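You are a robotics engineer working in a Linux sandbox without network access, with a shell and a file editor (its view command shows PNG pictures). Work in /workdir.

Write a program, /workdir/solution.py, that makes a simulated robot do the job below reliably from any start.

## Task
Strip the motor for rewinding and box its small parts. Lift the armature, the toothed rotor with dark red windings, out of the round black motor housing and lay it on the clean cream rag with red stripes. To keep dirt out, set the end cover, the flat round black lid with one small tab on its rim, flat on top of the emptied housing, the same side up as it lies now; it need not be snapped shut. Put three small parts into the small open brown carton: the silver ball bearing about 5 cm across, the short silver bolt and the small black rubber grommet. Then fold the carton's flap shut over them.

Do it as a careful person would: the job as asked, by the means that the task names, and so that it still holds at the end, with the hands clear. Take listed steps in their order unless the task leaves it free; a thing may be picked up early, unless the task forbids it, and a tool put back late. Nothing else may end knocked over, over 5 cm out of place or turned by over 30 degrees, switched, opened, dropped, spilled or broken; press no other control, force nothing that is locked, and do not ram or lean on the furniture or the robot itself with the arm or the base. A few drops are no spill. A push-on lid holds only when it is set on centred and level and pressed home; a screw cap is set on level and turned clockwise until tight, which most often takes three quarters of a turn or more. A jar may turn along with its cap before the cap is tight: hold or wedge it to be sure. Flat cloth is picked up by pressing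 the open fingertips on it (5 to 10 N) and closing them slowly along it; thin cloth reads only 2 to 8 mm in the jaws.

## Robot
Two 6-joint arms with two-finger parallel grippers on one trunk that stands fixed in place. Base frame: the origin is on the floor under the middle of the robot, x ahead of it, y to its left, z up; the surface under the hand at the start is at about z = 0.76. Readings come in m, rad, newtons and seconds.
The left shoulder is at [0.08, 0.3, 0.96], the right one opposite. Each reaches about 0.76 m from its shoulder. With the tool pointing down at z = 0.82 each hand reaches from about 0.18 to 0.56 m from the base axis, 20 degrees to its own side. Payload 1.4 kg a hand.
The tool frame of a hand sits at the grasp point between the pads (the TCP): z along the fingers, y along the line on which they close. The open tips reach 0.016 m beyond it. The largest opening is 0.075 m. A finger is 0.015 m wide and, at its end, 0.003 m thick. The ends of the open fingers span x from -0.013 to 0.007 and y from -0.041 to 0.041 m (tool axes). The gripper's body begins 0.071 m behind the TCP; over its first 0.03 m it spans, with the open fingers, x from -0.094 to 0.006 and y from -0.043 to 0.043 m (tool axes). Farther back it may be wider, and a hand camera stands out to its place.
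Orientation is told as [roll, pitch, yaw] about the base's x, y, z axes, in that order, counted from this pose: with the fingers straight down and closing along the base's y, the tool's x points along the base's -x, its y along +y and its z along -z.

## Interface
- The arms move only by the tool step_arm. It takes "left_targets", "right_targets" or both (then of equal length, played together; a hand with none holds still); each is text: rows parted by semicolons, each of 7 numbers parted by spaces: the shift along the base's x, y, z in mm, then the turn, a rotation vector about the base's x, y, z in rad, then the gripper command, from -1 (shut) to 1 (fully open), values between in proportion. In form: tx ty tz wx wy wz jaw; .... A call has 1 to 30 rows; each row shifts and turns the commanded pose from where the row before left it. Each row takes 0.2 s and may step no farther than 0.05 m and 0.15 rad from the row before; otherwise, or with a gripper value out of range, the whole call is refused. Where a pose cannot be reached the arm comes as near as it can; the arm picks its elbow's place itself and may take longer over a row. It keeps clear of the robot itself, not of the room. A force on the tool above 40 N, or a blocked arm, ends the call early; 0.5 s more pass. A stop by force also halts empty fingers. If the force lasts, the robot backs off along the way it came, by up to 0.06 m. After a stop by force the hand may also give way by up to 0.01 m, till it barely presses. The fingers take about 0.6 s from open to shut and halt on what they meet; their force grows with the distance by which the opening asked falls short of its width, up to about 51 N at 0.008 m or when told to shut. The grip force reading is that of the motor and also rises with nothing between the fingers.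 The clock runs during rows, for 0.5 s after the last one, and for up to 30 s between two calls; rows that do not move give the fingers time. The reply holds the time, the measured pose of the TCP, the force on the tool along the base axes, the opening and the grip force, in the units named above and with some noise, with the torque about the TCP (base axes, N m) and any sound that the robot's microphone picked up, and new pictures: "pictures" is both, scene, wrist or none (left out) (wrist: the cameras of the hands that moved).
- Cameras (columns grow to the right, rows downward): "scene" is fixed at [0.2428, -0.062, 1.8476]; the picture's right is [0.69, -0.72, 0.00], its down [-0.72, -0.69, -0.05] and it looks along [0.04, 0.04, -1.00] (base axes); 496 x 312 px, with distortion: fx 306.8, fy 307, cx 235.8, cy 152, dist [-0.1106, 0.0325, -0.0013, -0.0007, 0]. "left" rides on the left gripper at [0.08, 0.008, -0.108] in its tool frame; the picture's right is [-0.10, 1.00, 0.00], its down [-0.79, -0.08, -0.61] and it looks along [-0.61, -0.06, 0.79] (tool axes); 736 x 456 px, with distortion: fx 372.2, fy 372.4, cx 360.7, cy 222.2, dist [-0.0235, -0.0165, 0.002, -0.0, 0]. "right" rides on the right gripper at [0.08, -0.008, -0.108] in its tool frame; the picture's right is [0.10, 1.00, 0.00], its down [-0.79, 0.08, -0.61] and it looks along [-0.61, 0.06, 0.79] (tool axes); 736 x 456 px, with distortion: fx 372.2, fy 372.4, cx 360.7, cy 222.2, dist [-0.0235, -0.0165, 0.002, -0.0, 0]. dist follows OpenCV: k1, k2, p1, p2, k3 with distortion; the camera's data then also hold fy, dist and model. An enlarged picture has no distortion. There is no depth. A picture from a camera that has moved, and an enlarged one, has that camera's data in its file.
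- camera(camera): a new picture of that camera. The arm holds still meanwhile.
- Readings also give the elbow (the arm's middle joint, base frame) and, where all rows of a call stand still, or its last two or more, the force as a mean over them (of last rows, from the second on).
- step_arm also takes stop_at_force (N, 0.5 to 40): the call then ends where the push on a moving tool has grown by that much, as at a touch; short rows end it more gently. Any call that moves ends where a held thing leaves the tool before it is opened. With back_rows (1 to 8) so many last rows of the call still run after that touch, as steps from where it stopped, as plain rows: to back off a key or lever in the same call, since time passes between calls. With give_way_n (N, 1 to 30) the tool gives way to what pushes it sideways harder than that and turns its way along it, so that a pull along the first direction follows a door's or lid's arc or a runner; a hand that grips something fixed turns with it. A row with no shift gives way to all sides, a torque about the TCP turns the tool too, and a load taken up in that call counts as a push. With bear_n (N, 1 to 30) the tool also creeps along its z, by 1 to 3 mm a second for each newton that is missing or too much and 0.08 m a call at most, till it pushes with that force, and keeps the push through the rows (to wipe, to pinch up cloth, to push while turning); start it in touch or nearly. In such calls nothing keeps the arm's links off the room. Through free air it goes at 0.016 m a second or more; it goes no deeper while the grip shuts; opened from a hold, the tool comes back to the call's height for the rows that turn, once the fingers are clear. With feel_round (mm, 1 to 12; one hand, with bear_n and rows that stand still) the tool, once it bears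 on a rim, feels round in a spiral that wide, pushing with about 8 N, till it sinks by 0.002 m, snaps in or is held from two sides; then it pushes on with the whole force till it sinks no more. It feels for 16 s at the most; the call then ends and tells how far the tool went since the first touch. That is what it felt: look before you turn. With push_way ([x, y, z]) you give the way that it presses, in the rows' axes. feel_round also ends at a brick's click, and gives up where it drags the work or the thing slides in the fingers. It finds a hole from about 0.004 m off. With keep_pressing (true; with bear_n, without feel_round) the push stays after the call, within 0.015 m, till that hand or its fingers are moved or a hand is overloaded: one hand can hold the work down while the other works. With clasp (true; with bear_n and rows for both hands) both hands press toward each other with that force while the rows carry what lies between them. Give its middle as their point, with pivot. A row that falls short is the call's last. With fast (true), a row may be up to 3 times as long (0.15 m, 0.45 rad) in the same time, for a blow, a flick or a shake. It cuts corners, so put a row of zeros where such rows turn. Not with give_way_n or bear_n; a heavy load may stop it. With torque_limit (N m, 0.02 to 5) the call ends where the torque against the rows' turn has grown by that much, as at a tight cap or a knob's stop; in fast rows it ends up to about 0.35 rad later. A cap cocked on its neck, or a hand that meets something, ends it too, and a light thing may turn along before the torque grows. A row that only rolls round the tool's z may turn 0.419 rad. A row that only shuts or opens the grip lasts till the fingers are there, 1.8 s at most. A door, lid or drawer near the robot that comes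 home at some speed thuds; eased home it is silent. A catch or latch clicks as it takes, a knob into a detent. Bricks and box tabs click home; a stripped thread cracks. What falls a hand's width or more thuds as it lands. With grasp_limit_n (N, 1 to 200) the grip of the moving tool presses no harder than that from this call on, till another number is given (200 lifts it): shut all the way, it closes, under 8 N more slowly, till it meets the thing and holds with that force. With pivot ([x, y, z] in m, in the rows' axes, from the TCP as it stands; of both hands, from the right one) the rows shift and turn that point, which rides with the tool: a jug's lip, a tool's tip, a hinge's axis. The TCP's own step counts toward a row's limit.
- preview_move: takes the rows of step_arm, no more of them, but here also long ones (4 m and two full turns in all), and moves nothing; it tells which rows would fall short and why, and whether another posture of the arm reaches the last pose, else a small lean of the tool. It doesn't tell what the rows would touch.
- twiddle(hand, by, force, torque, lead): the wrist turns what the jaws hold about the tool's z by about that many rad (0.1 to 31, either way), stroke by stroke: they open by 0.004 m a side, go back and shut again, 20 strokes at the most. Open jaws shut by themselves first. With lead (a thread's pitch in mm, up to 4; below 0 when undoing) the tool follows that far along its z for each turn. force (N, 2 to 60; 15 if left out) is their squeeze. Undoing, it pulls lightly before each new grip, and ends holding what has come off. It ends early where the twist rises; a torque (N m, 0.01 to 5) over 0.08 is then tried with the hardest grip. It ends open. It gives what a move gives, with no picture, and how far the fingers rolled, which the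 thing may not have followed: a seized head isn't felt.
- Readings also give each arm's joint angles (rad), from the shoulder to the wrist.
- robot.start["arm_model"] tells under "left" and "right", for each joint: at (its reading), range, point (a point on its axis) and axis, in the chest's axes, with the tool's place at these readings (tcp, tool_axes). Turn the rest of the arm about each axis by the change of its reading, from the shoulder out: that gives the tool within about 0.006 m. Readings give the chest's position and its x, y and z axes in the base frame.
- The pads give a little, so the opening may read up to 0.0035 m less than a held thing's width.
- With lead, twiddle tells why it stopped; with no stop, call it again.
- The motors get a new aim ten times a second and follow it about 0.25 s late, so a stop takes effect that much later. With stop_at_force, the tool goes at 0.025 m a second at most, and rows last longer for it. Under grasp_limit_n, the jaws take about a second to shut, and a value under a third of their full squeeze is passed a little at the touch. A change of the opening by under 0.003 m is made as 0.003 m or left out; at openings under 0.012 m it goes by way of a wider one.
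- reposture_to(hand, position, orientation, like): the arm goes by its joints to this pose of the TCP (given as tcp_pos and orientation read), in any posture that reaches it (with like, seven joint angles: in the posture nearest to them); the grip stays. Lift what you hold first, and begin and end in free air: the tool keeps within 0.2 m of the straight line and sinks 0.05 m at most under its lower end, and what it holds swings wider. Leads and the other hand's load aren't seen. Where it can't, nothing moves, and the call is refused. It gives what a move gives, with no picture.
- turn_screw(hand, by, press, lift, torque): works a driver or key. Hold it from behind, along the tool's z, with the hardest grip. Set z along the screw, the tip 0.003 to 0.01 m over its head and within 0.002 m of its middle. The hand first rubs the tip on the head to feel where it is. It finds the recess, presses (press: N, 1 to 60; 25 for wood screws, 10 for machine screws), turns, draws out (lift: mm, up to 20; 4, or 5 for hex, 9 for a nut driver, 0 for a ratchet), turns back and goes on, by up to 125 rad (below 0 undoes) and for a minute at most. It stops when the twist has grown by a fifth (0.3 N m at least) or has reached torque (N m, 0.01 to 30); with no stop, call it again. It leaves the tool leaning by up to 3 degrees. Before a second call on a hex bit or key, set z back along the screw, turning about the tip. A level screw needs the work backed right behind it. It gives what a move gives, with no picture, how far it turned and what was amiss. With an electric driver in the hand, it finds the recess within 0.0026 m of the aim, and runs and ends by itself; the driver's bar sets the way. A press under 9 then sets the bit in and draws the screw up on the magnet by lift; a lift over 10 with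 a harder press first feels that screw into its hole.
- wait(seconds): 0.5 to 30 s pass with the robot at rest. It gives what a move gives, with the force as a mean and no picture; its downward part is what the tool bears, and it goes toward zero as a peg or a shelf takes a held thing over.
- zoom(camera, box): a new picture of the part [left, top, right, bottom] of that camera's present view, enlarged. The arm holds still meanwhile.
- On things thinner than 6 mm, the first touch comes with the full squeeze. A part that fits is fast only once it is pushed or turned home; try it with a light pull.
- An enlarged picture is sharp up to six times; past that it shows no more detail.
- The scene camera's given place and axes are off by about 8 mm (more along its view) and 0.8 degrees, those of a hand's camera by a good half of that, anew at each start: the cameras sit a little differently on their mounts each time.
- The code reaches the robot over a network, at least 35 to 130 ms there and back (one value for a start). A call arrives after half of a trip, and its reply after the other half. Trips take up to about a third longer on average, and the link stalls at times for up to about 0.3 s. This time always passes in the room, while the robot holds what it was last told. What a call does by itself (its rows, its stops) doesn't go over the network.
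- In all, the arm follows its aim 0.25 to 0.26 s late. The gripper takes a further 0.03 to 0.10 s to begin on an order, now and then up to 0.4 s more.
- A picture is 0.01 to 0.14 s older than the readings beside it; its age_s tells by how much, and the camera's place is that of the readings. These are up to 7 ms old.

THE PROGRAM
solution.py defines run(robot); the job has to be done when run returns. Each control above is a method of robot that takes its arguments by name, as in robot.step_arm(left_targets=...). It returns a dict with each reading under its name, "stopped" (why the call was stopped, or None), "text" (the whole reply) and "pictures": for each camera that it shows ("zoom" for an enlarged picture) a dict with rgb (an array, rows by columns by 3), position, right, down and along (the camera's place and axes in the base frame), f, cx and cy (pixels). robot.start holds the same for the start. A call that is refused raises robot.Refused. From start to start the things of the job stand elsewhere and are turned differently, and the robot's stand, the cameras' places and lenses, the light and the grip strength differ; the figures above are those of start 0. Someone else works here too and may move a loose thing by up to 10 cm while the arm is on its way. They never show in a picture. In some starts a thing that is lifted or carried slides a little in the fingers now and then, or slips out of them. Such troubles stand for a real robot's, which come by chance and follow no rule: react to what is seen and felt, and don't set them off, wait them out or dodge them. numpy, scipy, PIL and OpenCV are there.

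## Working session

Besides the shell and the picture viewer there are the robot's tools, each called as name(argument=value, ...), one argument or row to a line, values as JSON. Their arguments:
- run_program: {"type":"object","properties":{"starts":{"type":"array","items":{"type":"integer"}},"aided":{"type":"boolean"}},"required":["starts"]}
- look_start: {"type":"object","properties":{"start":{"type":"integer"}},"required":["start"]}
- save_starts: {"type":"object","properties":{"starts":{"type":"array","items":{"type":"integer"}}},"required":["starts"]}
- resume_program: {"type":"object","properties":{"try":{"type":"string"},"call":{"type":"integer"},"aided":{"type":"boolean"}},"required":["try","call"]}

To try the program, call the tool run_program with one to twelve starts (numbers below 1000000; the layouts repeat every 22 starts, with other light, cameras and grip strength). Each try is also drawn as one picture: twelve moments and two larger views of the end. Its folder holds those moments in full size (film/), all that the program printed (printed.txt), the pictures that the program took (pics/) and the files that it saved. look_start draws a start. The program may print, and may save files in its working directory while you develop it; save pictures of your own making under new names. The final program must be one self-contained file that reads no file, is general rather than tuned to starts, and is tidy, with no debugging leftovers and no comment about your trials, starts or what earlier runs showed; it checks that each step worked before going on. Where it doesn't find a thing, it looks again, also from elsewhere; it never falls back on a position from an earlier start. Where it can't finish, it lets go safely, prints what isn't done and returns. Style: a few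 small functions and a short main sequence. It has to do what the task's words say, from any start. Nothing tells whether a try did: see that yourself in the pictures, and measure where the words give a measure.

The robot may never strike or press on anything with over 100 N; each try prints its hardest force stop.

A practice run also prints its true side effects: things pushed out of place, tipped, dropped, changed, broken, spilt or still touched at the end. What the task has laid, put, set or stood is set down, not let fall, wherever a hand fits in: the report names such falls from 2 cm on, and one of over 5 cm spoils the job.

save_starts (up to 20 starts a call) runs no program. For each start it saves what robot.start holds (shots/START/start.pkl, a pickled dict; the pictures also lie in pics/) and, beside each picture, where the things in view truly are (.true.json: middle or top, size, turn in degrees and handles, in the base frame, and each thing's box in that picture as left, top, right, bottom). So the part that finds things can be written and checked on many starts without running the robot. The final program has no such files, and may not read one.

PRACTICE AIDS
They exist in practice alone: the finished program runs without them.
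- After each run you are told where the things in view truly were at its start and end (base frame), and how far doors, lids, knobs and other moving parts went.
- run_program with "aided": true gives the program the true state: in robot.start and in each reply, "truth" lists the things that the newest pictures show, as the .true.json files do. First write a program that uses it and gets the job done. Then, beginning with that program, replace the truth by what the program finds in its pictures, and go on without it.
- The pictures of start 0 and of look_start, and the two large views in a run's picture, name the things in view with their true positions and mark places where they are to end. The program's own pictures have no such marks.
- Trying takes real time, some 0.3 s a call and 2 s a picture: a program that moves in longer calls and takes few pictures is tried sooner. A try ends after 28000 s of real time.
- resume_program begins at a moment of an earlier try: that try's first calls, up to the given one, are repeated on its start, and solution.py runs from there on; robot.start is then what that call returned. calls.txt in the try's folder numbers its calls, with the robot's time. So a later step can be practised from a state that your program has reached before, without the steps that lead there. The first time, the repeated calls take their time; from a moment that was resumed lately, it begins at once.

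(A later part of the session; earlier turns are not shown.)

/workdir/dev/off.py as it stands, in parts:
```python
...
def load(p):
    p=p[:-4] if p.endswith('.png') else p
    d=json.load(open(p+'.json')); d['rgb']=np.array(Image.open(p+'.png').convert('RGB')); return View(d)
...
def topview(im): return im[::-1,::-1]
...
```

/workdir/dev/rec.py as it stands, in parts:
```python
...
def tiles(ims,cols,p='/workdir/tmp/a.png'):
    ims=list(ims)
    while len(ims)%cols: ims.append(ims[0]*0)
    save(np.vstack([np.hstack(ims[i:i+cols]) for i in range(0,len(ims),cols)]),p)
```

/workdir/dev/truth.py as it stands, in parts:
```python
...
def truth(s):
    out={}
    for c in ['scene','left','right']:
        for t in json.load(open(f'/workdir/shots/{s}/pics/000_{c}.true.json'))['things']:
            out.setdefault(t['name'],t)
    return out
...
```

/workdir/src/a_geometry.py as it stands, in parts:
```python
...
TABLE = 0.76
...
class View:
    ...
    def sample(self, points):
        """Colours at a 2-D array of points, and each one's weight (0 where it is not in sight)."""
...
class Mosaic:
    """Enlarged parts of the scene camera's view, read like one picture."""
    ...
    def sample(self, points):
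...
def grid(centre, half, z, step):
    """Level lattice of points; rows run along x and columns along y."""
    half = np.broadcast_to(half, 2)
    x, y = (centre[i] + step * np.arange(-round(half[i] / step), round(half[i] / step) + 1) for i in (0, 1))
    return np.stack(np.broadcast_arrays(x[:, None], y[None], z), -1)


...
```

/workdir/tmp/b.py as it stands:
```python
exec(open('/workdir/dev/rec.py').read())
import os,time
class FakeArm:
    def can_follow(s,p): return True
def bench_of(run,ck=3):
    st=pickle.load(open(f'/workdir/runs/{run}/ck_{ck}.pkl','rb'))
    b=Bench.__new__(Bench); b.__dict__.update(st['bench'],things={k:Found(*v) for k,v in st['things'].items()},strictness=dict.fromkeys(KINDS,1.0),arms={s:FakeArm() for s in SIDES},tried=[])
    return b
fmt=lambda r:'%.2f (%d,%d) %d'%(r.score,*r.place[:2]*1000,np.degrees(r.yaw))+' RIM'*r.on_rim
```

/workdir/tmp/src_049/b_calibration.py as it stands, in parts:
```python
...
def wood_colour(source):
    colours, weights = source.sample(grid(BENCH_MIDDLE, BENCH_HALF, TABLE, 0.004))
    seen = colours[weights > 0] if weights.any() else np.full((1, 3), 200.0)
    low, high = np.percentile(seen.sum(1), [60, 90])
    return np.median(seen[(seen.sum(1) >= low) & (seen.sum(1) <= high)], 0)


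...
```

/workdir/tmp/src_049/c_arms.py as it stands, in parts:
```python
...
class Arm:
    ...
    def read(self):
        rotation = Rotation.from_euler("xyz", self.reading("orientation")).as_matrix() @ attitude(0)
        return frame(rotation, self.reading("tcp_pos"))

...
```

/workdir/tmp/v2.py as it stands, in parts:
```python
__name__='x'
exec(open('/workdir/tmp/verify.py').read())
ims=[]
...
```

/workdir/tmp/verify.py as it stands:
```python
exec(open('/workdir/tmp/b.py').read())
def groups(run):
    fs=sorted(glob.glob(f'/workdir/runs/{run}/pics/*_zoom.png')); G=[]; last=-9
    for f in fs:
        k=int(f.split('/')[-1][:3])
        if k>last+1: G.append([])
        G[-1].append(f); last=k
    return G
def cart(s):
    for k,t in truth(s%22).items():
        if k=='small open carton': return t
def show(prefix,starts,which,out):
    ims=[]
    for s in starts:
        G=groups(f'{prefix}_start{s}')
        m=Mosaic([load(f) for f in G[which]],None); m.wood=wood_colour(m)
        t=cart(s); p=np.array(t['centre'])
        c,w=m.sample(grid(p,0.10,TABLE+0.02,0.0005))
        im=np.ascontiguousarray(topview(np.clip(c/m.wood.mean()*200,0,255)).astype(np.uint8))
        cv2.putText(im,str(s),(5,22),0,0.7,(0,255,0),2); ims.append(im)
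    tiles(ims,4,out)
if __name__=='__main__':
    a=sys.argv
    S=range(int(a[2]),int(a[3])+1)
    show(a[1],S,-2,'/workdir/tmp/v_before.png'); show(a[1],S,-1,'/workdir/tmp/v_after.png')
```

View /workdir/tmp/v3.png

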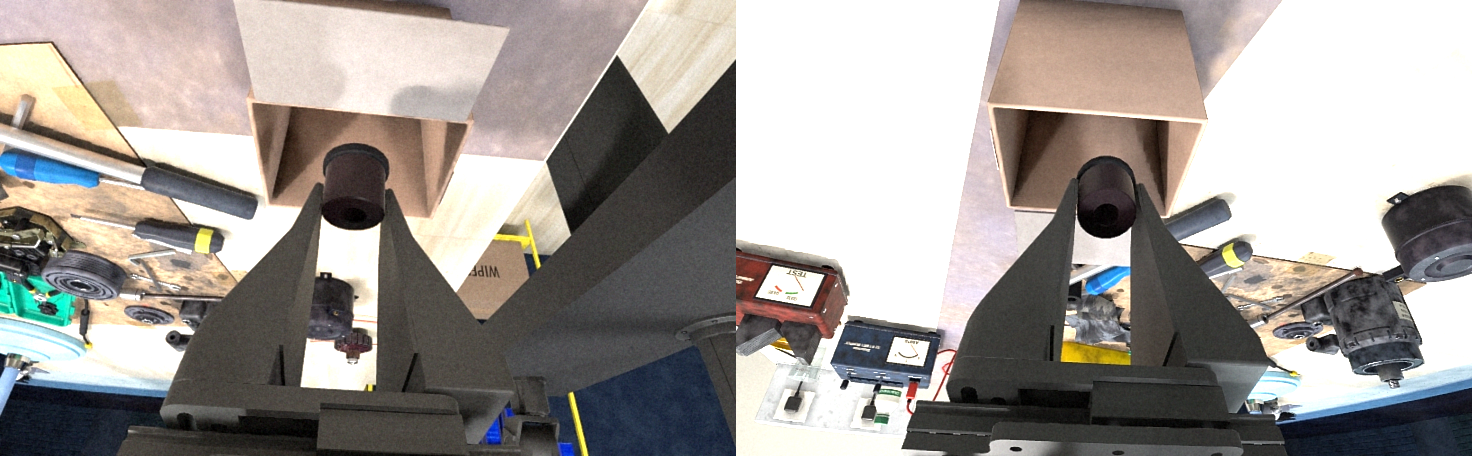

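run_program(
  starts=[312,313,314,315,316,317,318,319,320,321,322,323],
)

```text
start 312: the program ran to its end; ended at 629 s after 521 calls; force stops 0; side effects: none; picture: runs/052_start312/film.png
truly, at the start (base frame, m): motor armature middle [0.53, 0.23, 0.797], turned -90.0 degrees; clean cream rag middle [0.473, 0.438, 0.761], its own corners [[0.366, 0.535, 0.761], [0.375, 0.338, 0.761], [0.573, 0.345, 0.762], [0.565, 0.542, 0.761]], 100% lying open; motor end cover middle [0.571, 0.05, 0.774], turned -90.0 degrees; motor housing middle [0.53, 0.224, 0.783], turned -90.0 degrees; old bearing middle [0.397, 0.284, 0.767], turned -44.0 degrees; small open carton middle [0.38, -0.122, 0.817], turned 124.0 degrees; rubber grommet middle [0.521, 0.133, 0.771], turned -173.0 degrees; short bolt middle [0.381, 0.197, 0.764], turned -26.0 degrees; carton flap middle [0.325, -0.16, 0.881], turned to 11.7 degrees (shut 180.0, open 0.0); compressor shaft middle [0.704, 0.347, 0.904], turned to -0.0 degrees (shut 0.0, open 360.0); compressor pulley seat middle [0.704, 0.347, 0.863], turned to 0.0 degrees (shut 0.0, open 360.0); air-con compressor middle [0.722, 0.345, 0.833], turned -90.0 degrees; small pry bar middle [0.775, 0.291, 0.767], turned 4.0 degrees; grey screwdriver middle [0.748, 0.061, 0.776], turned -13.0 degrees; extension bar middle [0.748, 0.101, 0.768], turned -22.0 degrees; small spanner middle [0.81, 0.238, 0.765], turned -30.0 degrees
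truly, at the end (base frame, m): motor armature middle [0.462, 0.438, 0.794], turned -90.0 degrees; clean cream rag middle [0.473, 0.438, 0.761], its own corners [[0.366, 0.535, 0.761], [0.375, 0.338, 0.761], [0.573, 0.345, 0.762], [0.565, 0.542, 0.761]], 100% lying open; motor end cover middle [0.539, 0.23, 0.82], turned -89.0 degrees; motor housing middle [0.528, 0.224, 0.783], turned -90.0 degrees; old bearing middle [0.374, -0.124, 0.771], turned 57.0 degrees; small open carton middle [0.381, -0.121, 0.817], turned 124.0 degrees; rubber grommet middle [0.369, -0.126, 0.79], turned -140.0 degrees; carton flap middle [0.366, -0.131, 0.876], turned to 180.0 degrees (shut 180.0, open 0.0); vice jaw middle [0.48, -0.718, 0.83], slid to -0.0 (shut 0.0, open 0.08); vice screw bar middle [0.48, -0.793, 0.806], turned to -0.0 degrees (shut 0.0, open 200.0)
truly, parts that move: carton flap turns from 180 (shut) to 0 (open) degrees: 11.7 at the start, 11.7 to 180 on the way, 180 at the end; compressor shaft turns from 0 (shut) to 360 (open) degrees: -0 at the start, -0 to -0 on the way, -0 at the end; compressor pulley seat turns from 0 (shut) to 360 (open) degrees: 0 at the start, 0 to 0 on the way, 0 at the end; vice jaw slides from 0 (shut) to 80 (open) mm: -0 at the start, -0 to -0 on the way, -0 at the end; vice screw bar turns from 0 (shut) to 200 (open) degrees: -0 at the start, -0 to -0 on the way, -0 at the end
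Setback: the bolt is not where it was.
The job is done.

start 313: the program ran to its end; ended at 704 s after 572 calls; force stops 0; side effects: none; picture: runs/052_start313/film.png
truly, at the start (base frame, m): motor armature middle [0.48, 0.23, 0.797], turned -90.0 degrees; clean cream rag middle [0.423, 0.438, 0.761], its own corners [[0.316, 0.535, 0.761], [0.325, 0.338, 0.761], [0.523, 0.345, 0.762], [0.515, 0.542, 0.761]], 100% lying open; motor end cover middle [0.455, 0.065, 0.774], turned -10.0 degrees; motor housing middle [0.48, 0.224, 0.783], turned -90.0 degrees; old bearing middle [0.308, 0.238, 0.767], turned 107.0 degrees; small open carton middle [0.339, -0.125, 0.817], turned -134.0 degrees; rubber grommet middle [0.284, 0.044, 0.771], turned -20.0 degrees; short bolt middle [0.386, 0.262, 0.764], turned 59.0 degrees; carton flap middle [0.387, -0.172, 0.881], turned to 11.7 degrees (shut 180.0, open 0.0); compressor shaft middle [0.654, 0.347, 0.904], turned to -0.0 degrees (shut 0.0, open 360.0); air-con compressor middle [0.672, 0.345, 0.833], turned -90.0 degrees; small pry bar middle [0.725, 0.291, 0.767], turned 4.0 degrees; grey screwdriver middle [0.698, 0.061, 0.776], turned -13.0 degrees; extension bar middle [0.698, 0.101, 0.768], turned -22.0 degrees; small spanner middle [0.76, 0.238, 0.765], turned -30.0 degrees; small hex key middle [0.765, 0.215, 0.766], turned -92.0 degrees
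truly, at the end (base frame, m): motor armature middle [0.41, 0.439, 0.794], turned -91.0 degrees; clean cream rag middle [0.423, 0.438, 0.761], its own corners [[0.316, 0.535, 0.761], [0.325, 0.338, 0.761], [0.523, 0.345, 0.762], [0.515, 0.542, 0.761]], 100% lying open; motor end cover middle [0.465, 0.243, 0.82], turned 21.0 degrees; motor housing middle [0.468, 0.227, 0.783], turned -92.0 degrees; old bearing middle [0.332, -0.121, 0.771], turned -107.0 degrees; small open carton middle [0.339, -0.125, 0.817], turned -134.0 degrees; rubber grommet middle [0.328, -0.12, 0.789], turned -22.0 degrees; short bolt middle [0.318, -0.162, 0.768], turned -105.0 degrees; carton flap middle [0.351, -0.137, 0.876], turned to 180.0 degrees (shut 180.0, open 0.0); vice jaw middle [0.43, -0.718, 0.83], slid to -0.0 (shut 0.0, open 0.08); vice screw bar middle [0.43, -0.793, 0.806], turned to -0.0 degrees (shut 0.0, open 200.0)
truly, parts that move: carton flap turns from 180 (shut) to 0 (open) degrees: 11.7 at the start, 11.7 to 180 on the way, 180 at the end; compressor shaft turns from 0 (shut) to 360 (open) degrees: -0 at the start, -0 to -0 on the way, -0 at the end; vice jaw slides from 0 (shut) to 80 (open) mm: -0 at the start, -0 to -0 on the way, -0 at the end; vice screw bar turns from 0 (shut) to 200 (open) degrees: -0 at the start, -0 to -0 on the way, -0 at the end; compressor pulley seat turns from 0 (shut) to 360 (open) degrees: 0 at the start, 0 to 0 on the way, 0 at the end
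Setback: the left arm stopped: stopped in row 2 (left hand): the held thing left the tool; the commanded pose is now the measured one.
Setback: the bearing is not where it was.
Setback: the right arm stopped: stopped in row 6 (right hand): the held thing left the tool; the commanded pose is now the measured one.
The job is done.

start 314: the program ran to its end; ended at 457 s after 309 calls; force stops 0; side effects: none; picture: runs/052_start314/film.png
truly, at the start (base frame, m): motor armature middle [0.48, 0.23, 0.797], turned -90.0 degrees; clean cream rag middle [0.423, 0.438, 0.761], its own corners [[0.316, 0.535, 0.761], [0.325, 0.338, 0.761], [0.523, 0.345, 0.762], [0.515, 0.542, 0.761]], 100% lying open; motor end cover middle [0.438, 0.054, 0.774], turned -171.0 degrees; motor housing middle [0.48, 0.224, 0.783], turned -90.0 degrees; old bearing middle [0.371, 0.208, 0.767], turned -2.0 degrees; small open carton middle [0.42, -0.124, 0.817], turned -94.0 degrees; rubber grommet middle [0.314, 0.087, 0.771], turned -163.0 degrees; short bolt middle [0.447, 0.14, 0.764], turned -1.0 degrees; carton flap middle [0.487, -0.128, 0.881], turned to 11.7 degrees (shut 180.0, open 0.0); compressor pulley seat middle [0.654, 0.347, 0.863], turned to 0.0 degrees (shut 0.0, open 360.0); air-con compressor middle [0.672, 0.345, 0.833], turned -90.0 degrees; small pry bar middle [0.725, 0.291, 0.767], turned 4.0 degrees; grey screwdriver middle [0.698, 0.061, 0.776], turned -13.0 degrees; extension bar middle [0.698, 0.101, 0.768], turned -22.0 degrees; small spanner middle [0.76, 0.238, 0.765], turned -30.0 degrees; small hex key middle [0.765, 0.215, 0.766], turned -92.0 degrees
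truly, at the end (base frame, m): motor armature middle [0.421, 0.438, 0.794], turned -86.0 degrees; clean cream rag middle [0.423, 0.438, 0.761], its own corners [[0.316, 0.535, 0.761], [0.325, 0.338, 0.761], [0.523, 0.345, 0.762], [0.515, 0.542, 0.761]], 100% lying open; motor end cover middle [0.477, 0.218, 0.82], turned -171.0 degrees; motor housing middle [0.475, 0.224, 0.783], turned -89.0 degrees; old bearing middle [0.41, -0.122, 0.771], turned -46.0 degrees; small open carton middle [0.422, -0.124, 0.817], turned -92.0 degrees; rubber grommet middle [0.424, -0.125, 0.79], turned -123.0 degrees; carton flap middle [0.439, -0.124, 0.876], turned to 180.0 degrees (shut 180.0, open 0.0); vice jaw middle [0.43, -0.718, 0.83], slid to -0.0 (shut 0.0, open 0.08); vice screw bar middle [0.43, -0.793, 0.806], turned to -0.0 degrees (shut 0.0, open 200.0)
truly, parts that move: carton flap turns from 180 (shut) to 0 (open) degrees: 11.7 at the start, 11.7 to 180 on the way, 180 at the end; compressor pulley seat turns from 0 (shut) to 360 (open) degrees: 0 at the start, 0 to 0 on the way, 0 at the end; vice jaw slides from 0 (shut) to 80 (open) mm: -0 at the start, -0 to -0 on the way, -0 at the end; compressor shaft turns from 0 (shut) to 360 (open) degrees: -0 at the start, -0 to -0 on the way, -0 at the end; vice screw bar turns from 0 (shut) to 200 (open) degrees: -0 at the start, -0 to -0 on the way, -0 at the end
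The job is done.

start 315: the program ran to its end; ended at 514 s after 437 calls; force stops 0; side effects: none; picture: runs/052_start315/film.png
truly, at the start (base frame, m): motor armature middle [0.43, 0.23, 0.797], turned -90.0 degrees; clean cream rag middle [0.373, 0.438, 0.761], its own corners [[0.266, 0.535, 0.761], [0.275, 0.338, 0.761], [0.473, 0.345, 0.762], [0.465, 0.542, 0.761]], 100% lying open; motor end cover middle [0.471, 0.05, 0.774], turned -90.0 degrees; motor housing middle [0.43, 0.224, 0.783], turned -90.0 degrees; old bearing middle [0.257, 0.299, 0.767], turned 37.0 degrees; small open carton middle [0.388, -0.13, 0.817], turned 155.0 degrees; rubber grommet middle [0.287, 0.112, 0.771], turned -16.0 degrees; carton flap middle [0.36, -0.191, 0.881], turned to 11.7 degrees (shut 180.0, open 0.0); compressor shaft middle [0.604, 0.347, 0.904], turned to -0.0 degrees (shut 0.0, open 360.0); compressor pulley seat middle [0.604, 0.347, 0.863], turned to 0.0 degrees (shut 0.0, open 360.0); air-con compressor middle [0.622, 0.345, 0.833], turned -90.0 degrees; small pry bar middle [0.675, 0.291, 0.767], turned 4.0 degrees; grey screwdriver middle [0.648, 0.061, 0.776], turned -13.0 degrees; extension bar middle [0.648, 0.101, 0.768], turned -22.0 degrees; small spanner middle [0.71, 0.238, 0.765], turned -30.0 degrees; small hex key middle [0.715, 0.215, 0.766], turned -92.0 degrees
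truly, at the end (base frame, m): motor armature middle [0.371, 0.439, 0.793], turned -90.0 degrees; clean cream rag middle [0.373, 0.438, 0.761], its own corners [[0.266, 0.535, 0.761], [0.275, 0.338, 0.761], [0.473, 0.345, 0.762], [0.465, 0.542, 0.761]], 100% lying open; motor end cover middle [0.444, 0.232, 0.82], turned -90.0 degrees; motor housing middle [0.429, 0.225, 0.783], turned -90.0 degrees; old bearing middle [0.384, -0.142, 0.771], turned 133.0 degrees; small open carton middle [0.389, -0.129, 0.817], turned 155.0 degrees; rubber grommet middle [0.387, -0.134, 0.79], turned 85.0 degrees; short bolt middle [0.35, -0.113, 0.768], turned -25.0 degrees; carton flap middle [0.381, -0.145, 0.876], turned to 180.0 degrees (shut 180.0, open 0.0); vice jaw middle [0.38, -0.718, 0.83], slid to -0.0 (shut 0.0, open 0.08); vice screw bar middle [0.38, -0.793, 0.806], turned to -0.0 degrees (shut 0.0, open 200.0)
truly, parts that move: carton flap turns from 180 (shut) to 0 (open) degrees: 11.7 at the start, 11.6 to 180 on the way, 180 at the end; compressor shaft turns from 0 (shut) to 360 (open) degrees: -0 at the start, -0 to -0 on the way, -0 at the end; compressor pulley seat turns from 0 (shut) to 360 (open) degrees: 0 at the start, 0 to 0 on the way, 0 at the end; vice jaw slides from 0 (shut) to 80 (open) mm: -0 at the start, -0 to -0 on the way, -0 at the end; vice screw bar turns from 0 (shut) to 200 (open) degrees: -0 at the start, -0 to -0 on the way, -0 at the end
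The job is done.

start 316: the program ran to its end; ended at 521 s after 397 calls; force stops 0; side effects: none; picture: runs/052_start316/film.png
truly, at the start (base frame, m): motor armature middle [0.43, 0.23, 0.797], turned -90.0 degrees; clean cream rag middle [0.373, 0.438, 0.761], its own corners [[0.266, 0.535, 0.761], [0.275, 0.338, 0.761], [0.473, 0.345, 0.762], [0.465, 0.542, 0.761]], 100% lying open; motor end cover middle [0.471, 0.05, 0.774], turned -90.0 degrees; motor housing middle [0.43, 0.224, 0.783], turned -90.0 degrees; old bearing middle [0.263, 0.215, 0.767], turned 178.0 degrees; small open carton middle [0.319, -0.186, 0.817], turned 66.0 degrees; rubber grommet middle [0.369, 0.103, 0.771], turned -171.0 degrees; short bolt middle [0.313, 0.095, 0.764], turned -57.0 degrees; carton flap middle [0.258, -0.159, 0.881], turned to 11.7 degrees (shut 180.0, open 0.0); compressor pulley seat middle [0.604, 0.347, 0.863], turned to 0.0 degrees (shut 0.0, open 360.0); air-con compressor middle [0.622, 0.345, 0.833], turned -90.0 degrees; small pry bar middle [0.675, 0.291, 0.767], turned 4.0 degrees; grey screwdriver middle [0.648, 0.061, 0.776], turned -13.0 degrees; extension bar middle [0.648, 0.101, 0.768], turned -22.0 degrees; small spanner middle [0.71, 0.238, 0.765], turned -30.0 degrees; small hex key middle [0.715, 0.215, 0.766], turned -92.0 degrees
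truly, at the end (base frame, m): motor armature middle [0.358, 0.446, 0.793], turned -102.0 degrees; clean cream rag middle [0.373, 0.437, 0.761], its own corners [[0.266, 0.533, 0.761], [0.275, 0.336, 0.761], [0.473, 0.344, 0.762], [0.464, 0.541, 0.761]], 100% lying open; motor end cover middle [0.445, 0.23, 0.82], turned -91.0 degrees; motor housing middle [0.43, 0.224, 0.783], turned -93.0 degrees; small open carton middle [0.317, -0.187, 0.817], turned 68.0 degrees; carton flap middle [0.301, -0.18, 0.876], turned to 180.0 degrees (shut 180.0, open 0.0); vice jaw middle [0.38, -0.718, 0.83], slid to -0.0 (shut 0.0, open 0.08); vice screw bar middle [0.38, -0.793, 0.806], turned to -0.0 degrees (shut 0.0, open 200.0)
truly, parts that move: carton flap turns from 180 (shut) to 0 (open) degrees: 11.7 at the start, 11.7 to 180 on the way, 180 at the end; compressor pulley seat turns from 0 (shut) to 360 (open) degrees: 0 at the start, 0 to 0 on the way, 0 at the end; vice jaw slides from 0 (shut) to 80 (open) mm: -0 at the start, -0 to -0 on the way, -0 at the end; compressor shaft turns from 0 (shut) to 360 (open) degrees: -0 at the start, -0 to -0 on the way, -0 at the end; vice screw bar turns from 0 (shut) to 200 (open) degrees: -0 at the start, -0 to -0 on the way, -0 at the end
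Setback: the left arm stopped: stopped in row 8 (left hand): the held thing left the tool; the commanded pose is now the measured one.
Setback: the bearing is not where it was.
The job is done.

start 317: the program ran to its end; ended at 525 s after 347 calls; force stops 0; side effects: none; picture: runs/052_start317/film.png
truly, at the start (base frame, m): motor armature middle [0.48, 0.23, 0.797], turned -90.0 degrees; clean cream rag middle [0.423, 0.438, 0.761], its own corners [[0.316, 0.535, 0.761], [0.325, 0.338, 0.761], [0.523, 0.345, 0.762], [0.515, 0.542, 0.761]], 100% lying open; motor end cover middle [0.521, 0.05, 0.774], turned -90.0 degrees; motor housing middle [0.48, 0.224, 0.783], turned -90.0 degrees; old bearing middle [0.298, 0.201, 0.767], turned 126.0 degrees; small open carton middle [0.411, -0.139, 0.817], turned -85.0 degrees; rubber grommet middle [0.306, 0.014, 0.771], turned -110.0 degrees; short bolt middle [0.369, 0.175, 0.764], turned -111.0 degrees; carton flap middle [0.478, -0.133, 0.881], turned to 11.7 degrees (shut 180.0, open 0.0); compressor shaft middle [0.654, 0.347, 0.904], turned to -0.0 degrees (shut 0.0, open 360.0); compressor pulley seat middle [0.654, 0.347, 0.863], turned to 0.0 degrees (shut 0.0, open 360.0); air-con compressor middle [0.672, 0.345, 0.833], turned -90.0 degrees; small pry bar middle [0.725, 0.291, 0.767], turned 4.0 degrees; grey screwdriver middle [0.698, 0.061, 0.776], turned -13.0 degrees; extension bar middle [0.698, 0.101, 0.768], turned -22.0 degrees; small spanner middle [0.76, 0.238, 0.765], turned -30.0 degrees
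truly, at the end (base frame, m): motor armature middle [0.409, 0.43, 0.792], turned -85.0 degrees; clean cream rag middle [0.423, 0.438, 0.761], its own corners [[0.316, 0.535, 0.761], [0.325, 0.338, 0.761], [0.522, 0.345, 0.763], [0.515, 0.542, 0.761]], 100% lying open; motor end cover middle [0.489, 0.23, 0.82], turned -90.0 degrees; motor housing middle [0.479, 0.224, 0.783], turned -90.0 degrees; old bearing middle [0.406, -0.142, 0.771], turned 32.0 degrees; small open carton middle [0.412, -0.14, 0.817], turned -85.0 degrees; rubber grommet middle [0.405, -0.146, 0.789], turned -54.0 degrees; short bolt middle [0.414, -0.18, 0.768], turned 90.0 degrees; carton flap middle [0.429, -0.138, 0.876], turned to 180.0 degrees (shut 180.0, open 0.0); vice jaw middle [0.43, -0.718, 0.83], slid to -0.0 (shut 0.0, open 0.08); vice screw bar middle [0.43, -0.793, 0.806], turned to -0.0 degrees (shut 0.0, open 200.0)
truly, parts that move: carton flap turns from 180 (shut) to 0 (open) degrees: 11.7 at the start, 11.7 to 180 on the way, 180 at the end; compressor shaft turns from 0 (shut) to 360 (open) degrees: -0 at the start, -0 to -0 on the way, -0 at the end; compressor pulley seat turns from 0 (shut) to 360 (open) degrees: 0 at the start, 0 to 0 on the way, 0 at the end; vice jaw slides from 0 (shut) to 80 (open) mm: -0 at the start, -0 to -0 on the way, -0 at the end; vice screw bar turns from 0 (shut) to 200 (open) degrees: -0 at the start, -0 to -0 on the way, -0 at the end
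The job is done.

start 318: the program ran to its end; ended at 502 s after 421 calls; force stops 0; side effects: none; picture: runs/052_start318/film.png
truly, at the start (base frame, m): motor armature middle [0.48, 0.23, 0.797], turned -90.0 degrees; clean cream rag middle [0.423, 0.438, 0.761], its own corners [[0.316, 0.535, 0.761], [0.325, 0.338, 0.761], [0.523, 0.345, 0.762], [0.515, 0.542, 0.761]], 100% lying open; motor end cover middle [0.521, 0.05, 0.774], turned -90.0 degrees; motor housing middle [0.48, 0.224, 0.783], turned -90.0 degrees; old bearing middle [0.311, 0.164, 0.767], turned -11.0 degrees; small open carton middle [0.356, -0.098, 0.817], turned 122.0 degrees; rubber grommet middle [0.372, 0.131, 0.771], turned 168.0 degrees; carton flap middle [0.299, -0.133, 0.881], turned to 11.7 degrees (shut 180.0, open 0.0); compressor shaft middle [0.654, 0.347, 0.904], turned to -0.0 degrees (shut 0.0, open 360.0); air-con compressor middle [0.672, 0.345, 0.833], turned -90.0 degrees; small pry bar middle [0.725, 0.291, 0.767], turned 4.0 degrees; grey screwdriver middle [0.698, 0.061, 0.776], turned -13.0 degrees; extension bar middle [0.698, 0.101, 0.768], turned -22.0 degrees; small spanner middle [0.76, 0.238, 0.765], turned -30.0 degrees; small hex key middle [0.765, 0.215, 0.766], turned -92.0 degrees; medium hex key middle [0.729, 0.151, 0.766], turned -160.0 degrees
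truly, at the end (base frame, m): motor armature middle [0.417, 0.437, 0.794], turned -90.0 degrees; clean cream rag middle [0.423, 0.438, 0.761], its own corners [[0.316, 0.535, 0.761], [0.325, 0.338, 0.761], [0.523, 0.345, 0.762], [0.515, 0.542, 0.761]], 100% lying open; motor end cover middle [0.491, 0.231, 0.82], turned -90.0 degrees; motor housing middle [0.479, 0.226, 0.783], turned -90.0 degrees; small open carton middle [0.353, -0.097, 0.817], turned 120.0 degrees; rubber grommet middle [0.345, -0.102, 0.79], turned 179.0 degrees; short bolt middle [0.382, -0.13, 0.768], turned -26.0 degrees; carton flap middle [0.338, -0.106, 0.876], turned to 180.0 degrees (shut 180.0, open 0.0); vice jaw middle [0.43, -0.718, 0.83], slid to -0.0 (shut 0.0, open 0.08); vice screw bar middle [0.43, -0.793, 0.806], turned to -0.0 degrees (shut 0.0, open 200.0)
truly, parts that move: carton flap turns from 180 (shut) to 0 (open) degrees: 11.7 at the start, 11.7 to 180 on the way, 180 at the end; compressor shaft turns from 0 (shut) to 360 (open) degrees: -0 at the start, -0 to -0 on the way, -0 at the end; vice jaw slides from 0 (shut) to 80 (open) mm: -0 at the start, -0 to -0 on the way, -0 at the end; compressor pulley seat turns from 0 (shut) to 360 (open) degrees: 0 at the start, 0 to 0 on the way, 0 at the end; vice screw bar turns from 0 (shut) to 200 (open) degrees: -0 at the start, -0 to -0 on the way, -0 at the end
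The job is done.

start 319: the program ran to its end; ended at 641 s after 526 calls; force stops 0; side effects: none; picture: runs/052_start319/film.png
truly, at the start (base frame, m): motor armature middle [0.43, 0.23, 0.797], turned -90.0 degrees; clean cream rag middle [0.373, 0.438, 0.761], its own corners [[0.266, 0.535, 0.761], [0.275, 0.338, 0.761], [0.473, 0.345, 0.762], [0.465, 0.542, 0.761]], 100% lying open; motor end cover middle [0.396, 0.051, 0.774], turned -3.0 degrees; motor housing middle [0.43, 0.224, 0.783], turned -90.0 degrees; old bearing middle [0.321, 0.297, 0.767], turned -116.0 degrees; small open carton middle [0.381, -0.108, 0.817], turned 122.0 degrees; rubber grommet middle [0.299, 0.113, 0.771], turned 80.0 degrees; carton flap middle [0.324, -0.144, 0.881], turned to 11.7 degrees (shut 180.0, open 0.0); compressor shaft middle [0.604, 0.347, 0.904], turned to -0.0 degrees (shut 0.0, open 360.0); compressor pulley seat middle [0.604, 0.347, 0.863], turned to 0.0 degrees (shut 0.0, open 360.0); air-con compressor middle [0.622, 0.345, 0.833], turned -90.0 degrees; small pry bar middle [0.675, 0.291, 0.767], turned 4.0 degrees; grey screwdriver middle [0.648, 0.061, 0.776], turned -13.0 degrees; extension bar middle [0.648, 0.101, 0.768], turned -22.0 degrees; small spanner middle [0.71, 0.238, 0.765], turned -30.0 degrees; small hex key middle [0.715, 0.215, 0.766], turned -92.0 degrees
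truly, at the end (base frame, m): motor armature middle [0.374, 0.439, 0.794], turned -90.0 degrees; clean cream rag middle [0.373, 0.438, 0.761], its own corners [[0.266, 0.535, 0.761], [0.275, 0.338, 0.761], [0.473, 0.345, 0.762], [0.465, 0.542, 0.761]], 100% lying open; motor end cover middle [0.428, 0.239, 0.82], turned -3.0 degrees; motor housing middle [0.43, 0.225, 0.783], turned -90.0 degrees; small open carton middle [0.378, -0.108, 0.817], turned 120.0 degrees; rubber grommet middle [0.37, -0.108, 0.79], turned 101.0 degrees; short bolt middle [0.368, -0.066, 0.768], turned 98.0 degrees; carton flap middle [0.363, -0.116, 0.876], turned to 180.0 degrees (shut 180.0, open 0.0); vice jaw middle [0.38, -0.718, 0.83], slid to -0.0 (shut 0.0, open 0.08); vice screw bar middle [0.38, -0.793, 0.806], turned to -0.0 degrees (shut 0.0, open 200.0)
truly, parts that move: carton flap turns from 180 (shut) to 0 (open) degrees: 11.7 at the start, 11.7 to 180 on the way, 180 at the end; compressor shaft turns from 0 (shut) to 360 (open) degrees: -0 at the start, -0 to -0 on the way, -0 at the end; compressor pulley seat turns from 0 (shut) to 360 (open) degrees: 0 at the start, 0 to 0 on the way, 0 at the end; vice jaw slides from 0 (shut) to 80 (open) mm: -0 at the start, -0 to -0 on the way, -0 at the end; vice screw bar turns from 0 (shut) to 200 (open) degrees: -0 at the start, -0 to -0 on the way, -0 at the end
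Setback: the left arm stopped: out of reach.
Setback: the left arm stopped: out of reach.
The job is done.

start 320: the program ran to its end; ended at 627 s after 485 calls; force stops 0; side effects: none; picture: runs/052_start320/film.png
truly, at the start (base frame, m): motor armature middle [0.43, 0.23, 0.797], turned -90.0 degrees; clean cream rag middle [0.373, 0.438, 0.761], its own corners [[0.266, 0.535, 0.761], [0.275, 0.338, 0.761], [0.473, 0.345, 0.762], [0.465, 0.542, 0.761]], 100% lying open; motor end cover middle [0.418, 0.065, 0.774], turned 3.0 degrees; motor housing middle [0.43, 0.224, 0.783], turned -90.0 degrees; old bearing middle [0.254, 0.282, 0.767], turned -85.0 degrees; small open carton middle [0.396, -0.222, 0.817], turned 168.0 degrees; rubber grommet middle [0.245, 0.087, 0.771], turned -128.0 degrees; short bolt middle [0.327, 0.164, 0.764], turned -80.0 degrees; carton flap middle [0.382, -0.288, 0.881], turned to 11.5 degrees (shut 180.0, open 0.0); air-con compressor middle [0.622, 0.345, 0.833], turned -90.0 degrees; small pry bar middle [0.675, 0.291, 0.767], turned 4.0 degrees; grey screwdriver middle [0.648, 0.061, 0.776], turned -13.0 degrees; extension bar middle [0.648, 0.101, 0.768], turned -22.0 degrees; small spanner middle [0.71, 0.238, 0.765], turned -30.0 degrees; small hex key middle [0.715, 0.215, 0.766], turned -92.0 degrees; medium hex key middle [0.679, 0.151, 0.766], turned -160.0 degrees
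truly, at the end (base frame, m): motor armature middle [0.369, 0.436, 0.793], turned -90.0 degrees; clean cream rag middle [0.373, 0.438, 0.761], its own corners [[0.266, 0.535, 0.761], [0.275, 0.338, 0.761], [0.473, 0.345, 0.762], [0.465, 0.542, 0.761]], 100% lying open; motor end cover middle [0.424, 0.24, 0.82], turned 5.0 degrees; motor housing middle [0.425, 0.223, 0.783], turned -89.0 degrees; old bearing middle [0.395, -0.232, 0.771], turned 3.0 degrees; small open carton middle [0.396, -0.222, 0.817], turned 168.0 degrees; rubber grommet middle [0.393, -0.23, 0.79], turned -46.0 degrees; short bolt middle [0.355, -0.214, 0.768], turned 6.0 degrees; carton flap middle [0.392, -0.239, 0.876], turned to 180.0 degrees (shut 180.0, open 0.0); vice jaw middle [0.38, -0.718, 0.83], slid to -0.0 (shut 0.0, open 0.08); vice screw bar middle [0.38, -0.793, 0.806], turned to -0.0 degrees (shut 0.0, open 200.0)
truly, parts that move: carton flap turns from 180 (shut) to 0 (open) degrees: 11.5 at the start, 11.5 to 180 on the way, 180 at the end; vice jaw slides from 0 (shut) to 80 (open) mm: -0 at the start, -0 to -0 on the way, -0 at the end; vice screw bar turns from 0 (shut) to 200 (open) degrees: -0 at the start, -0 to -0 on the way, -0 at the end; compressor shaft turns from 0 (shut) to 360 (open) degrees: -0 at the start, -0 to -0 on the way, -0 at the end; compressor pulley seat turns from 0 (shut) to 360 (open) degrees: 0 at the start, 0 to 0 on the way, 0 at the end
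Setback: the right arm stopped: stopped in row 6 (right hand): the held thing left the tool; the commanded pose is now the measured one.
Setback: the bolt is not where it was.
The job is done.

start 321: the program ran to its end; ended at 503 s after 414 calls; force stops 0; side effects: none; picture: runs/052_start321/film.png
truly, at the start (base frame, m): motor armature middle [0.43, 0.23, 0.797], turned -90.0 degrees; clean cream rag middle [0.373, 0.438, 0.761], its own corners [[0.266, 0.535, 0.761], [0.275, 0.338, 0.761], [0.473, 0.345, 0.762], [0.465, 0.542, 0.761]], 100% lying open; motor end cover middle [0.373, -0.008, 0.774], turned -109.0 degrees; motor housing middle [0.43, 0.224, 0.783], turned -90.0 degrees; old bearing middle [0.314, 0.237, 0.767], turned -156.0 degrees; small open carton middle [0.276, -0.165, 0.817], turned -3.0 degrees; rubber grommet middle [0.384, 0.119, 0.771], turned -98.0 degrees; carton flap middle [0.279, -0.098, 0.881], turned to 11.7 degrees (shut 180.0, open 0.0); compressor shaft middle [0.604, 0.347, 0.904], turned to -0.0 degrees (shut 0.0, open 360.0); compressor pulley seat middle [0.604, 0.347, 0.863], turned to 0.0 degrees (shut 0.0, open 360.0); air-con compressor middle [0.622, 0.345, 0.833], turned -90.0 degrees; small pry bar middle [0.675, 0.291, 0.767], turned 4.0 degrees; grey screwdriver middle [0.648, 0.061, 0.776], turned -13.0 degrees; extension bar middle [0.648, 0.101, 0.768], turned -22.0 degrees; small spanner middle [0.71, 0.238, 0.765], turned -30.0 degrees; small hex key middle [0.715, 0.215, 0.766], turned -92.0 degrees
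truly, at the end (base frame, m): motor armature middle [0.372, 0.438, 0.793], turned -90.0 degrees; clean cream rag middle [0.373, 0.438, 0.761], its own corners [[0.266, 0.535, 0.761], [0.275, 0.338, 0.761], [0.473, 0.345, 0.762], [0.465, 0.542, 0.761]], 100% lying open; motor end cover middle [0.438, 0.228, 0.82], turned -109.0 degrees; motor housing middle [0.427, 0.225, 0.783], turned -90.0 degrees; old bearing middle [0.274, -0.171, 0.771], turned -99.0 degrees; small open carton middle [0.276, -0.166, 0.817], turned -3.0 degrees; rubber grommet middle [0.274, -0.167, 0.789], turned -10.0 degrees; short bolt middle [0.234, -0.158, 0.768], turned -172.0 degrees; carton flap middle [0.276, -0.148, 0.876], turned to 180.0 degrees (shut 180.0, open 0.0); vice jaw middle [0.38, -0.718, 0.83], slid to -0.0 (shut 0.0, open 0.08); vice screw bar middle [0.38, -0.793, 0.806], turned to -0.0 degrees (shut 0.0, open 200.0)
truly, parts that move: carton flap turns from 180 (shut) to 0 (open) degrees: 11.7 at the start, 11.7 to 180 on the way, 180 at the end; compressor shaft turns from 0 (shut) to 360 (open) degrees: -0 at the start, -0 to -0 on the way, -0 at the end; compressor pulley seat turns from 0 (shut) to 360 (open) degrees: 0 at the start, 0 to 0 on the way, 0 at the end; vice jaw slides from 0 (shut) to 80 (open) mm: -0 at the start, -0 to -0 on the way, -0 at the end; vice screw bar turns from 0 (shut) to 200 (open) degrees: -0 at the start, -0 to -0 on the way, -0 at the end
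The job is done.

start 322: the program ran to its end; ended at 450 s after 336 calls; force stops 0; side effects: none; picture: runs/052_start322/film.png
truly, at the start (base frame, m): motor armature middle [0.43, 0.18, 0.797], turned -90.0 degrees; clean cream rag middle [0.373, 0.388, 0.761], its own corners [[0.266, 0.485, 0.761], [0.275, 0.288, 0.761], [0.473, 0.295, 0.762], [0.465, 0.492, 0.761]], 100% lying open; motor end cover middle [0.388, -0.007, 0.774], turned 161.0 degrees; motor housing middle [0.43, 0.174, 0.783], turned -90.0 degrees; old bearing middle [0.285, 0.142, 0.767], turned 58.0 degrees; small open carton middle [0.4, -0.225, 0.817], turned -179.0 degrees; rubber grommet middle [0.365, 0.092, 0.771], turned -6.0 degrees; carton flap middle [0.401, -0.292, 0.881], turned to 11.6 degrees (shut 180.0, open 0.0); compressor shaft middle [0.604, 0.297, 0.904], turned to -0.0 degrees (shut 0.0, open 360.0); compressor pulley seat middle [0.604, 0.297, 0.863], turned to 0.0 degrees (shut 0.0, open 360.0); air-con compressor middle [0.622, 0.295, 0.833], turned -90.0 degrees; small pry bar middle [0.675, 0.241, 0.767], turned 4.0 degrees; small spanner middle [0.71, 0.188, 0.765], turned -30.0 degrees; small hex key middle [0.715, 0.165, 0.766], turned -92.0 degrees; ball-pein hammer middle [0.652, -0.11, 0.777], turned -25.0 degrees; extension bar middle [0.648, 0.051, 0.768], turned -22.0 degrees
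truly, at the end (base frame, m): motor armature middle [0.365, 0.387, 0.793], turned -90.0 degrees; clean cream rag middle [0.373, 0.388, 0.761], its own corners [[0.266, 0.485, 0.761], [0.275, 0.288, 0.761], [0.473, 0.295, 0.762], [0.465, 0.492, 0.761]], 100% lying open; motor end cover middle [0.425, 0.171, 0.82], turned 160.0 degrees; motor housing middle [0.429, 0.175, 0.783], turned -90.0 degrees; old bearing middle [0.397, -0.241, 0.771], turned 158.0 degrees; small open carton middle [0.4, -0.226, 0.817], turned -179.0 degrees; rubber grommet middle [0.398, -0.24, 0.791], turned 45.0 degrees; short bolt middle [0.364, -0.213, 0.768], turned -17.0 degrees; carton flap middle [0.4, -0.243, 0.876], turned to 180.0 degrees (shut 180.0, open 0.0); vice jaw middle [0.38, -0.768, 0.83], slid to -0.0 (shut 0.0, open 0.08); vice screw bar middle [0.38, -0.843, 0.806], turned to -0.0 degrees (shut 0.0, open 200.0)
truly, parts that move: carton flap turns from 180 (shut) to 0 (open) degrees: 11.6 at the start, 11.5 to 180 on the way, 180 at the end; compressor shaft turns from 0 (shut) to 360 (open) degrees: -0 at the start, -0 to -0 on the way, -0 at the end; compressor pulley seat turns from 0 (shut) to 360 (open) degrees: 0 at the start, 0 to 0 on the way, 0 at the end; vice jaw slides from 0 (shut) to 80 (open) mm: -0 at the start, -0 to -0 on the way, -0 at the end; vice screw bar turns from 0 (shut) to 200 (open) degrees: -0 at the start, -0 to -0 on the way, -0 at the end
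The job is done.

start 323: the program ran to its end; ended at 560 s after 425 calls; force stops 0; side effects: none; picture: runs/052_start323/film.png
truly, at the start (base frame, m): motor armature middle [0.43, 0.23, 0.797], turned -90.0 degrees; clean cream rag middle [0.373, 0.438, 0.761], its own corners [[0.266, 0.535, 0.761], [0.275, 0.338, 0.761], [0.473, 0.345, 0.762], [0.465, 0.542, 0.761]], 100% lying open; motor end cover middle [0.471, 0.05, 0.774], turned -90.0 degrees; motor housing middle [0.43, 0.224, 0.783], turned -90.0 degrees; old bearing middle [0.306, 0.235, 0.767], turned -65.0 degrees; small open carton middle [0.307, -0.104, 0.817], turned -178.0 degrees; rubber grommet middle [0.257, 0.165, 0.771], turned 136.0 degrees; short bolt middle [0.431, 0.147, 0.764], turned -48.0 degrees; carton flap middle [0.309, -0.171, 0.881], turned to 11.7 degrees (shut 180.0, open 0.0); air-con compressor middle [0.622, 0.345, 0.833], turned -90.0 degrees; small pry bar middle [0.675, 0.291, 0.767], turned 4.0 degrees; grey screwdriver middle [0.648, 0.061, 0.776], turned -13.0 degrees; extension bar middle [0.648, 0.101, 0.768], turned -22.0 degrees; small spanner middle [0.71, 0.238, 0.765], turned -30.0 degrees; small hex key middle [0.715, 0.215, 0.766], turned -92.0 degrees; medium hex key middle [0.679, 0.151, 0.766], turned -160.0 degrees
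truly, at the end (base frame, m): motor armature middle [0.367, 0.431, 0.793], turned -89.0 degrees; clean cream rag middle [0.373, 0.438, 0.761], its own corners [[0.266, 0.535, 0.761], [0.275, 0.338, 0.761], [0.473, 0.345, 0.762], [0.465, 0.542, 0.761]], 100% lying open; motor end cover middle [0.44, 0.23, 0.82], turned -90.0 degrees; motor housing middle [0.429, 0.224, 0.783], turned -90.0 degrees; old bearing middle [0.309, -0.112, 0.771], turned 71.0 degrees; small open carton middle [0.307, -0.104, 0.817], turned -178.0 degrees; short bolt middle [0.267, -0.112, 0.768], turned 13.0 degrees; carton flap middle [0.307, -0.121, 0.876], turned to 180.0 degrees (shut 180.0, open 0.0); vice jaw middle [0.38, -0.718, 0.83], slid to -0.0 (shut 0.0, open 0.08); vice screw bar middle [0.38, -0.793, 0.806], turned to -0.0 degrees (shut 0.0, open 200.0)
truly, parts that move: carton flap turns from 180 (shut) to 0 (open) degrees: 11.7 at the start, 11.7 to 180 on the way, 180 at the end; vice jaw slides from 0 (shut) to 80 (open) mm: -0 at the start, -0 to -0 on the way, -0 at the end; vice screw bar turns from 0 (shut) to 200 (open) degrees: -0 at the start, -0 to -0 on the way, -0 at the end; compressor shaft turns from 0 (shut) to 360 (open) degrees: -0 at the start, -0 to -0 on the way, -0 at the end; compressor pulley seat turns from 0 (shut) to 360 (open) degrees: 0 at the start, 0 to 0 on the way, 0 at the end
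The job is done.
```

```bash
cd /workdir && python tmp/verify.py 052 312 323 && cat > tmp/v4.py <<'EOF'
__name__='x'
exec(open('/workdir/tmp/verify.py').read())
ims=[]
for s in range(312,324):
    G=groups(f'052_start{s}')
    m=Mosaic([load(f) for f in G[-1]],None); m.wood=wood_colour(m)
    T=truth(s%22); p=(np.array(T['motor housing']['centre'])+np.array(T['clean cream rag']['centre']))/2+[0,0.02,0]
    c,w=m.sample(grid(p,(0.12,0.21),TABLE+0.03,0.0008))
    im=np.ascontiguousarray(topview(np.clip((c/m.wood.mean())**0.7*220,0,255)).astype(np.uint8))
    cv2.putText(im,str(s),(5,22),0,0.7,(0,160,0),2); ims.append(im)
tiles(ims,3,'/workdir/tmp/v4.png')
EOF
python tmp/v4.py
```

```text
(no output)
```

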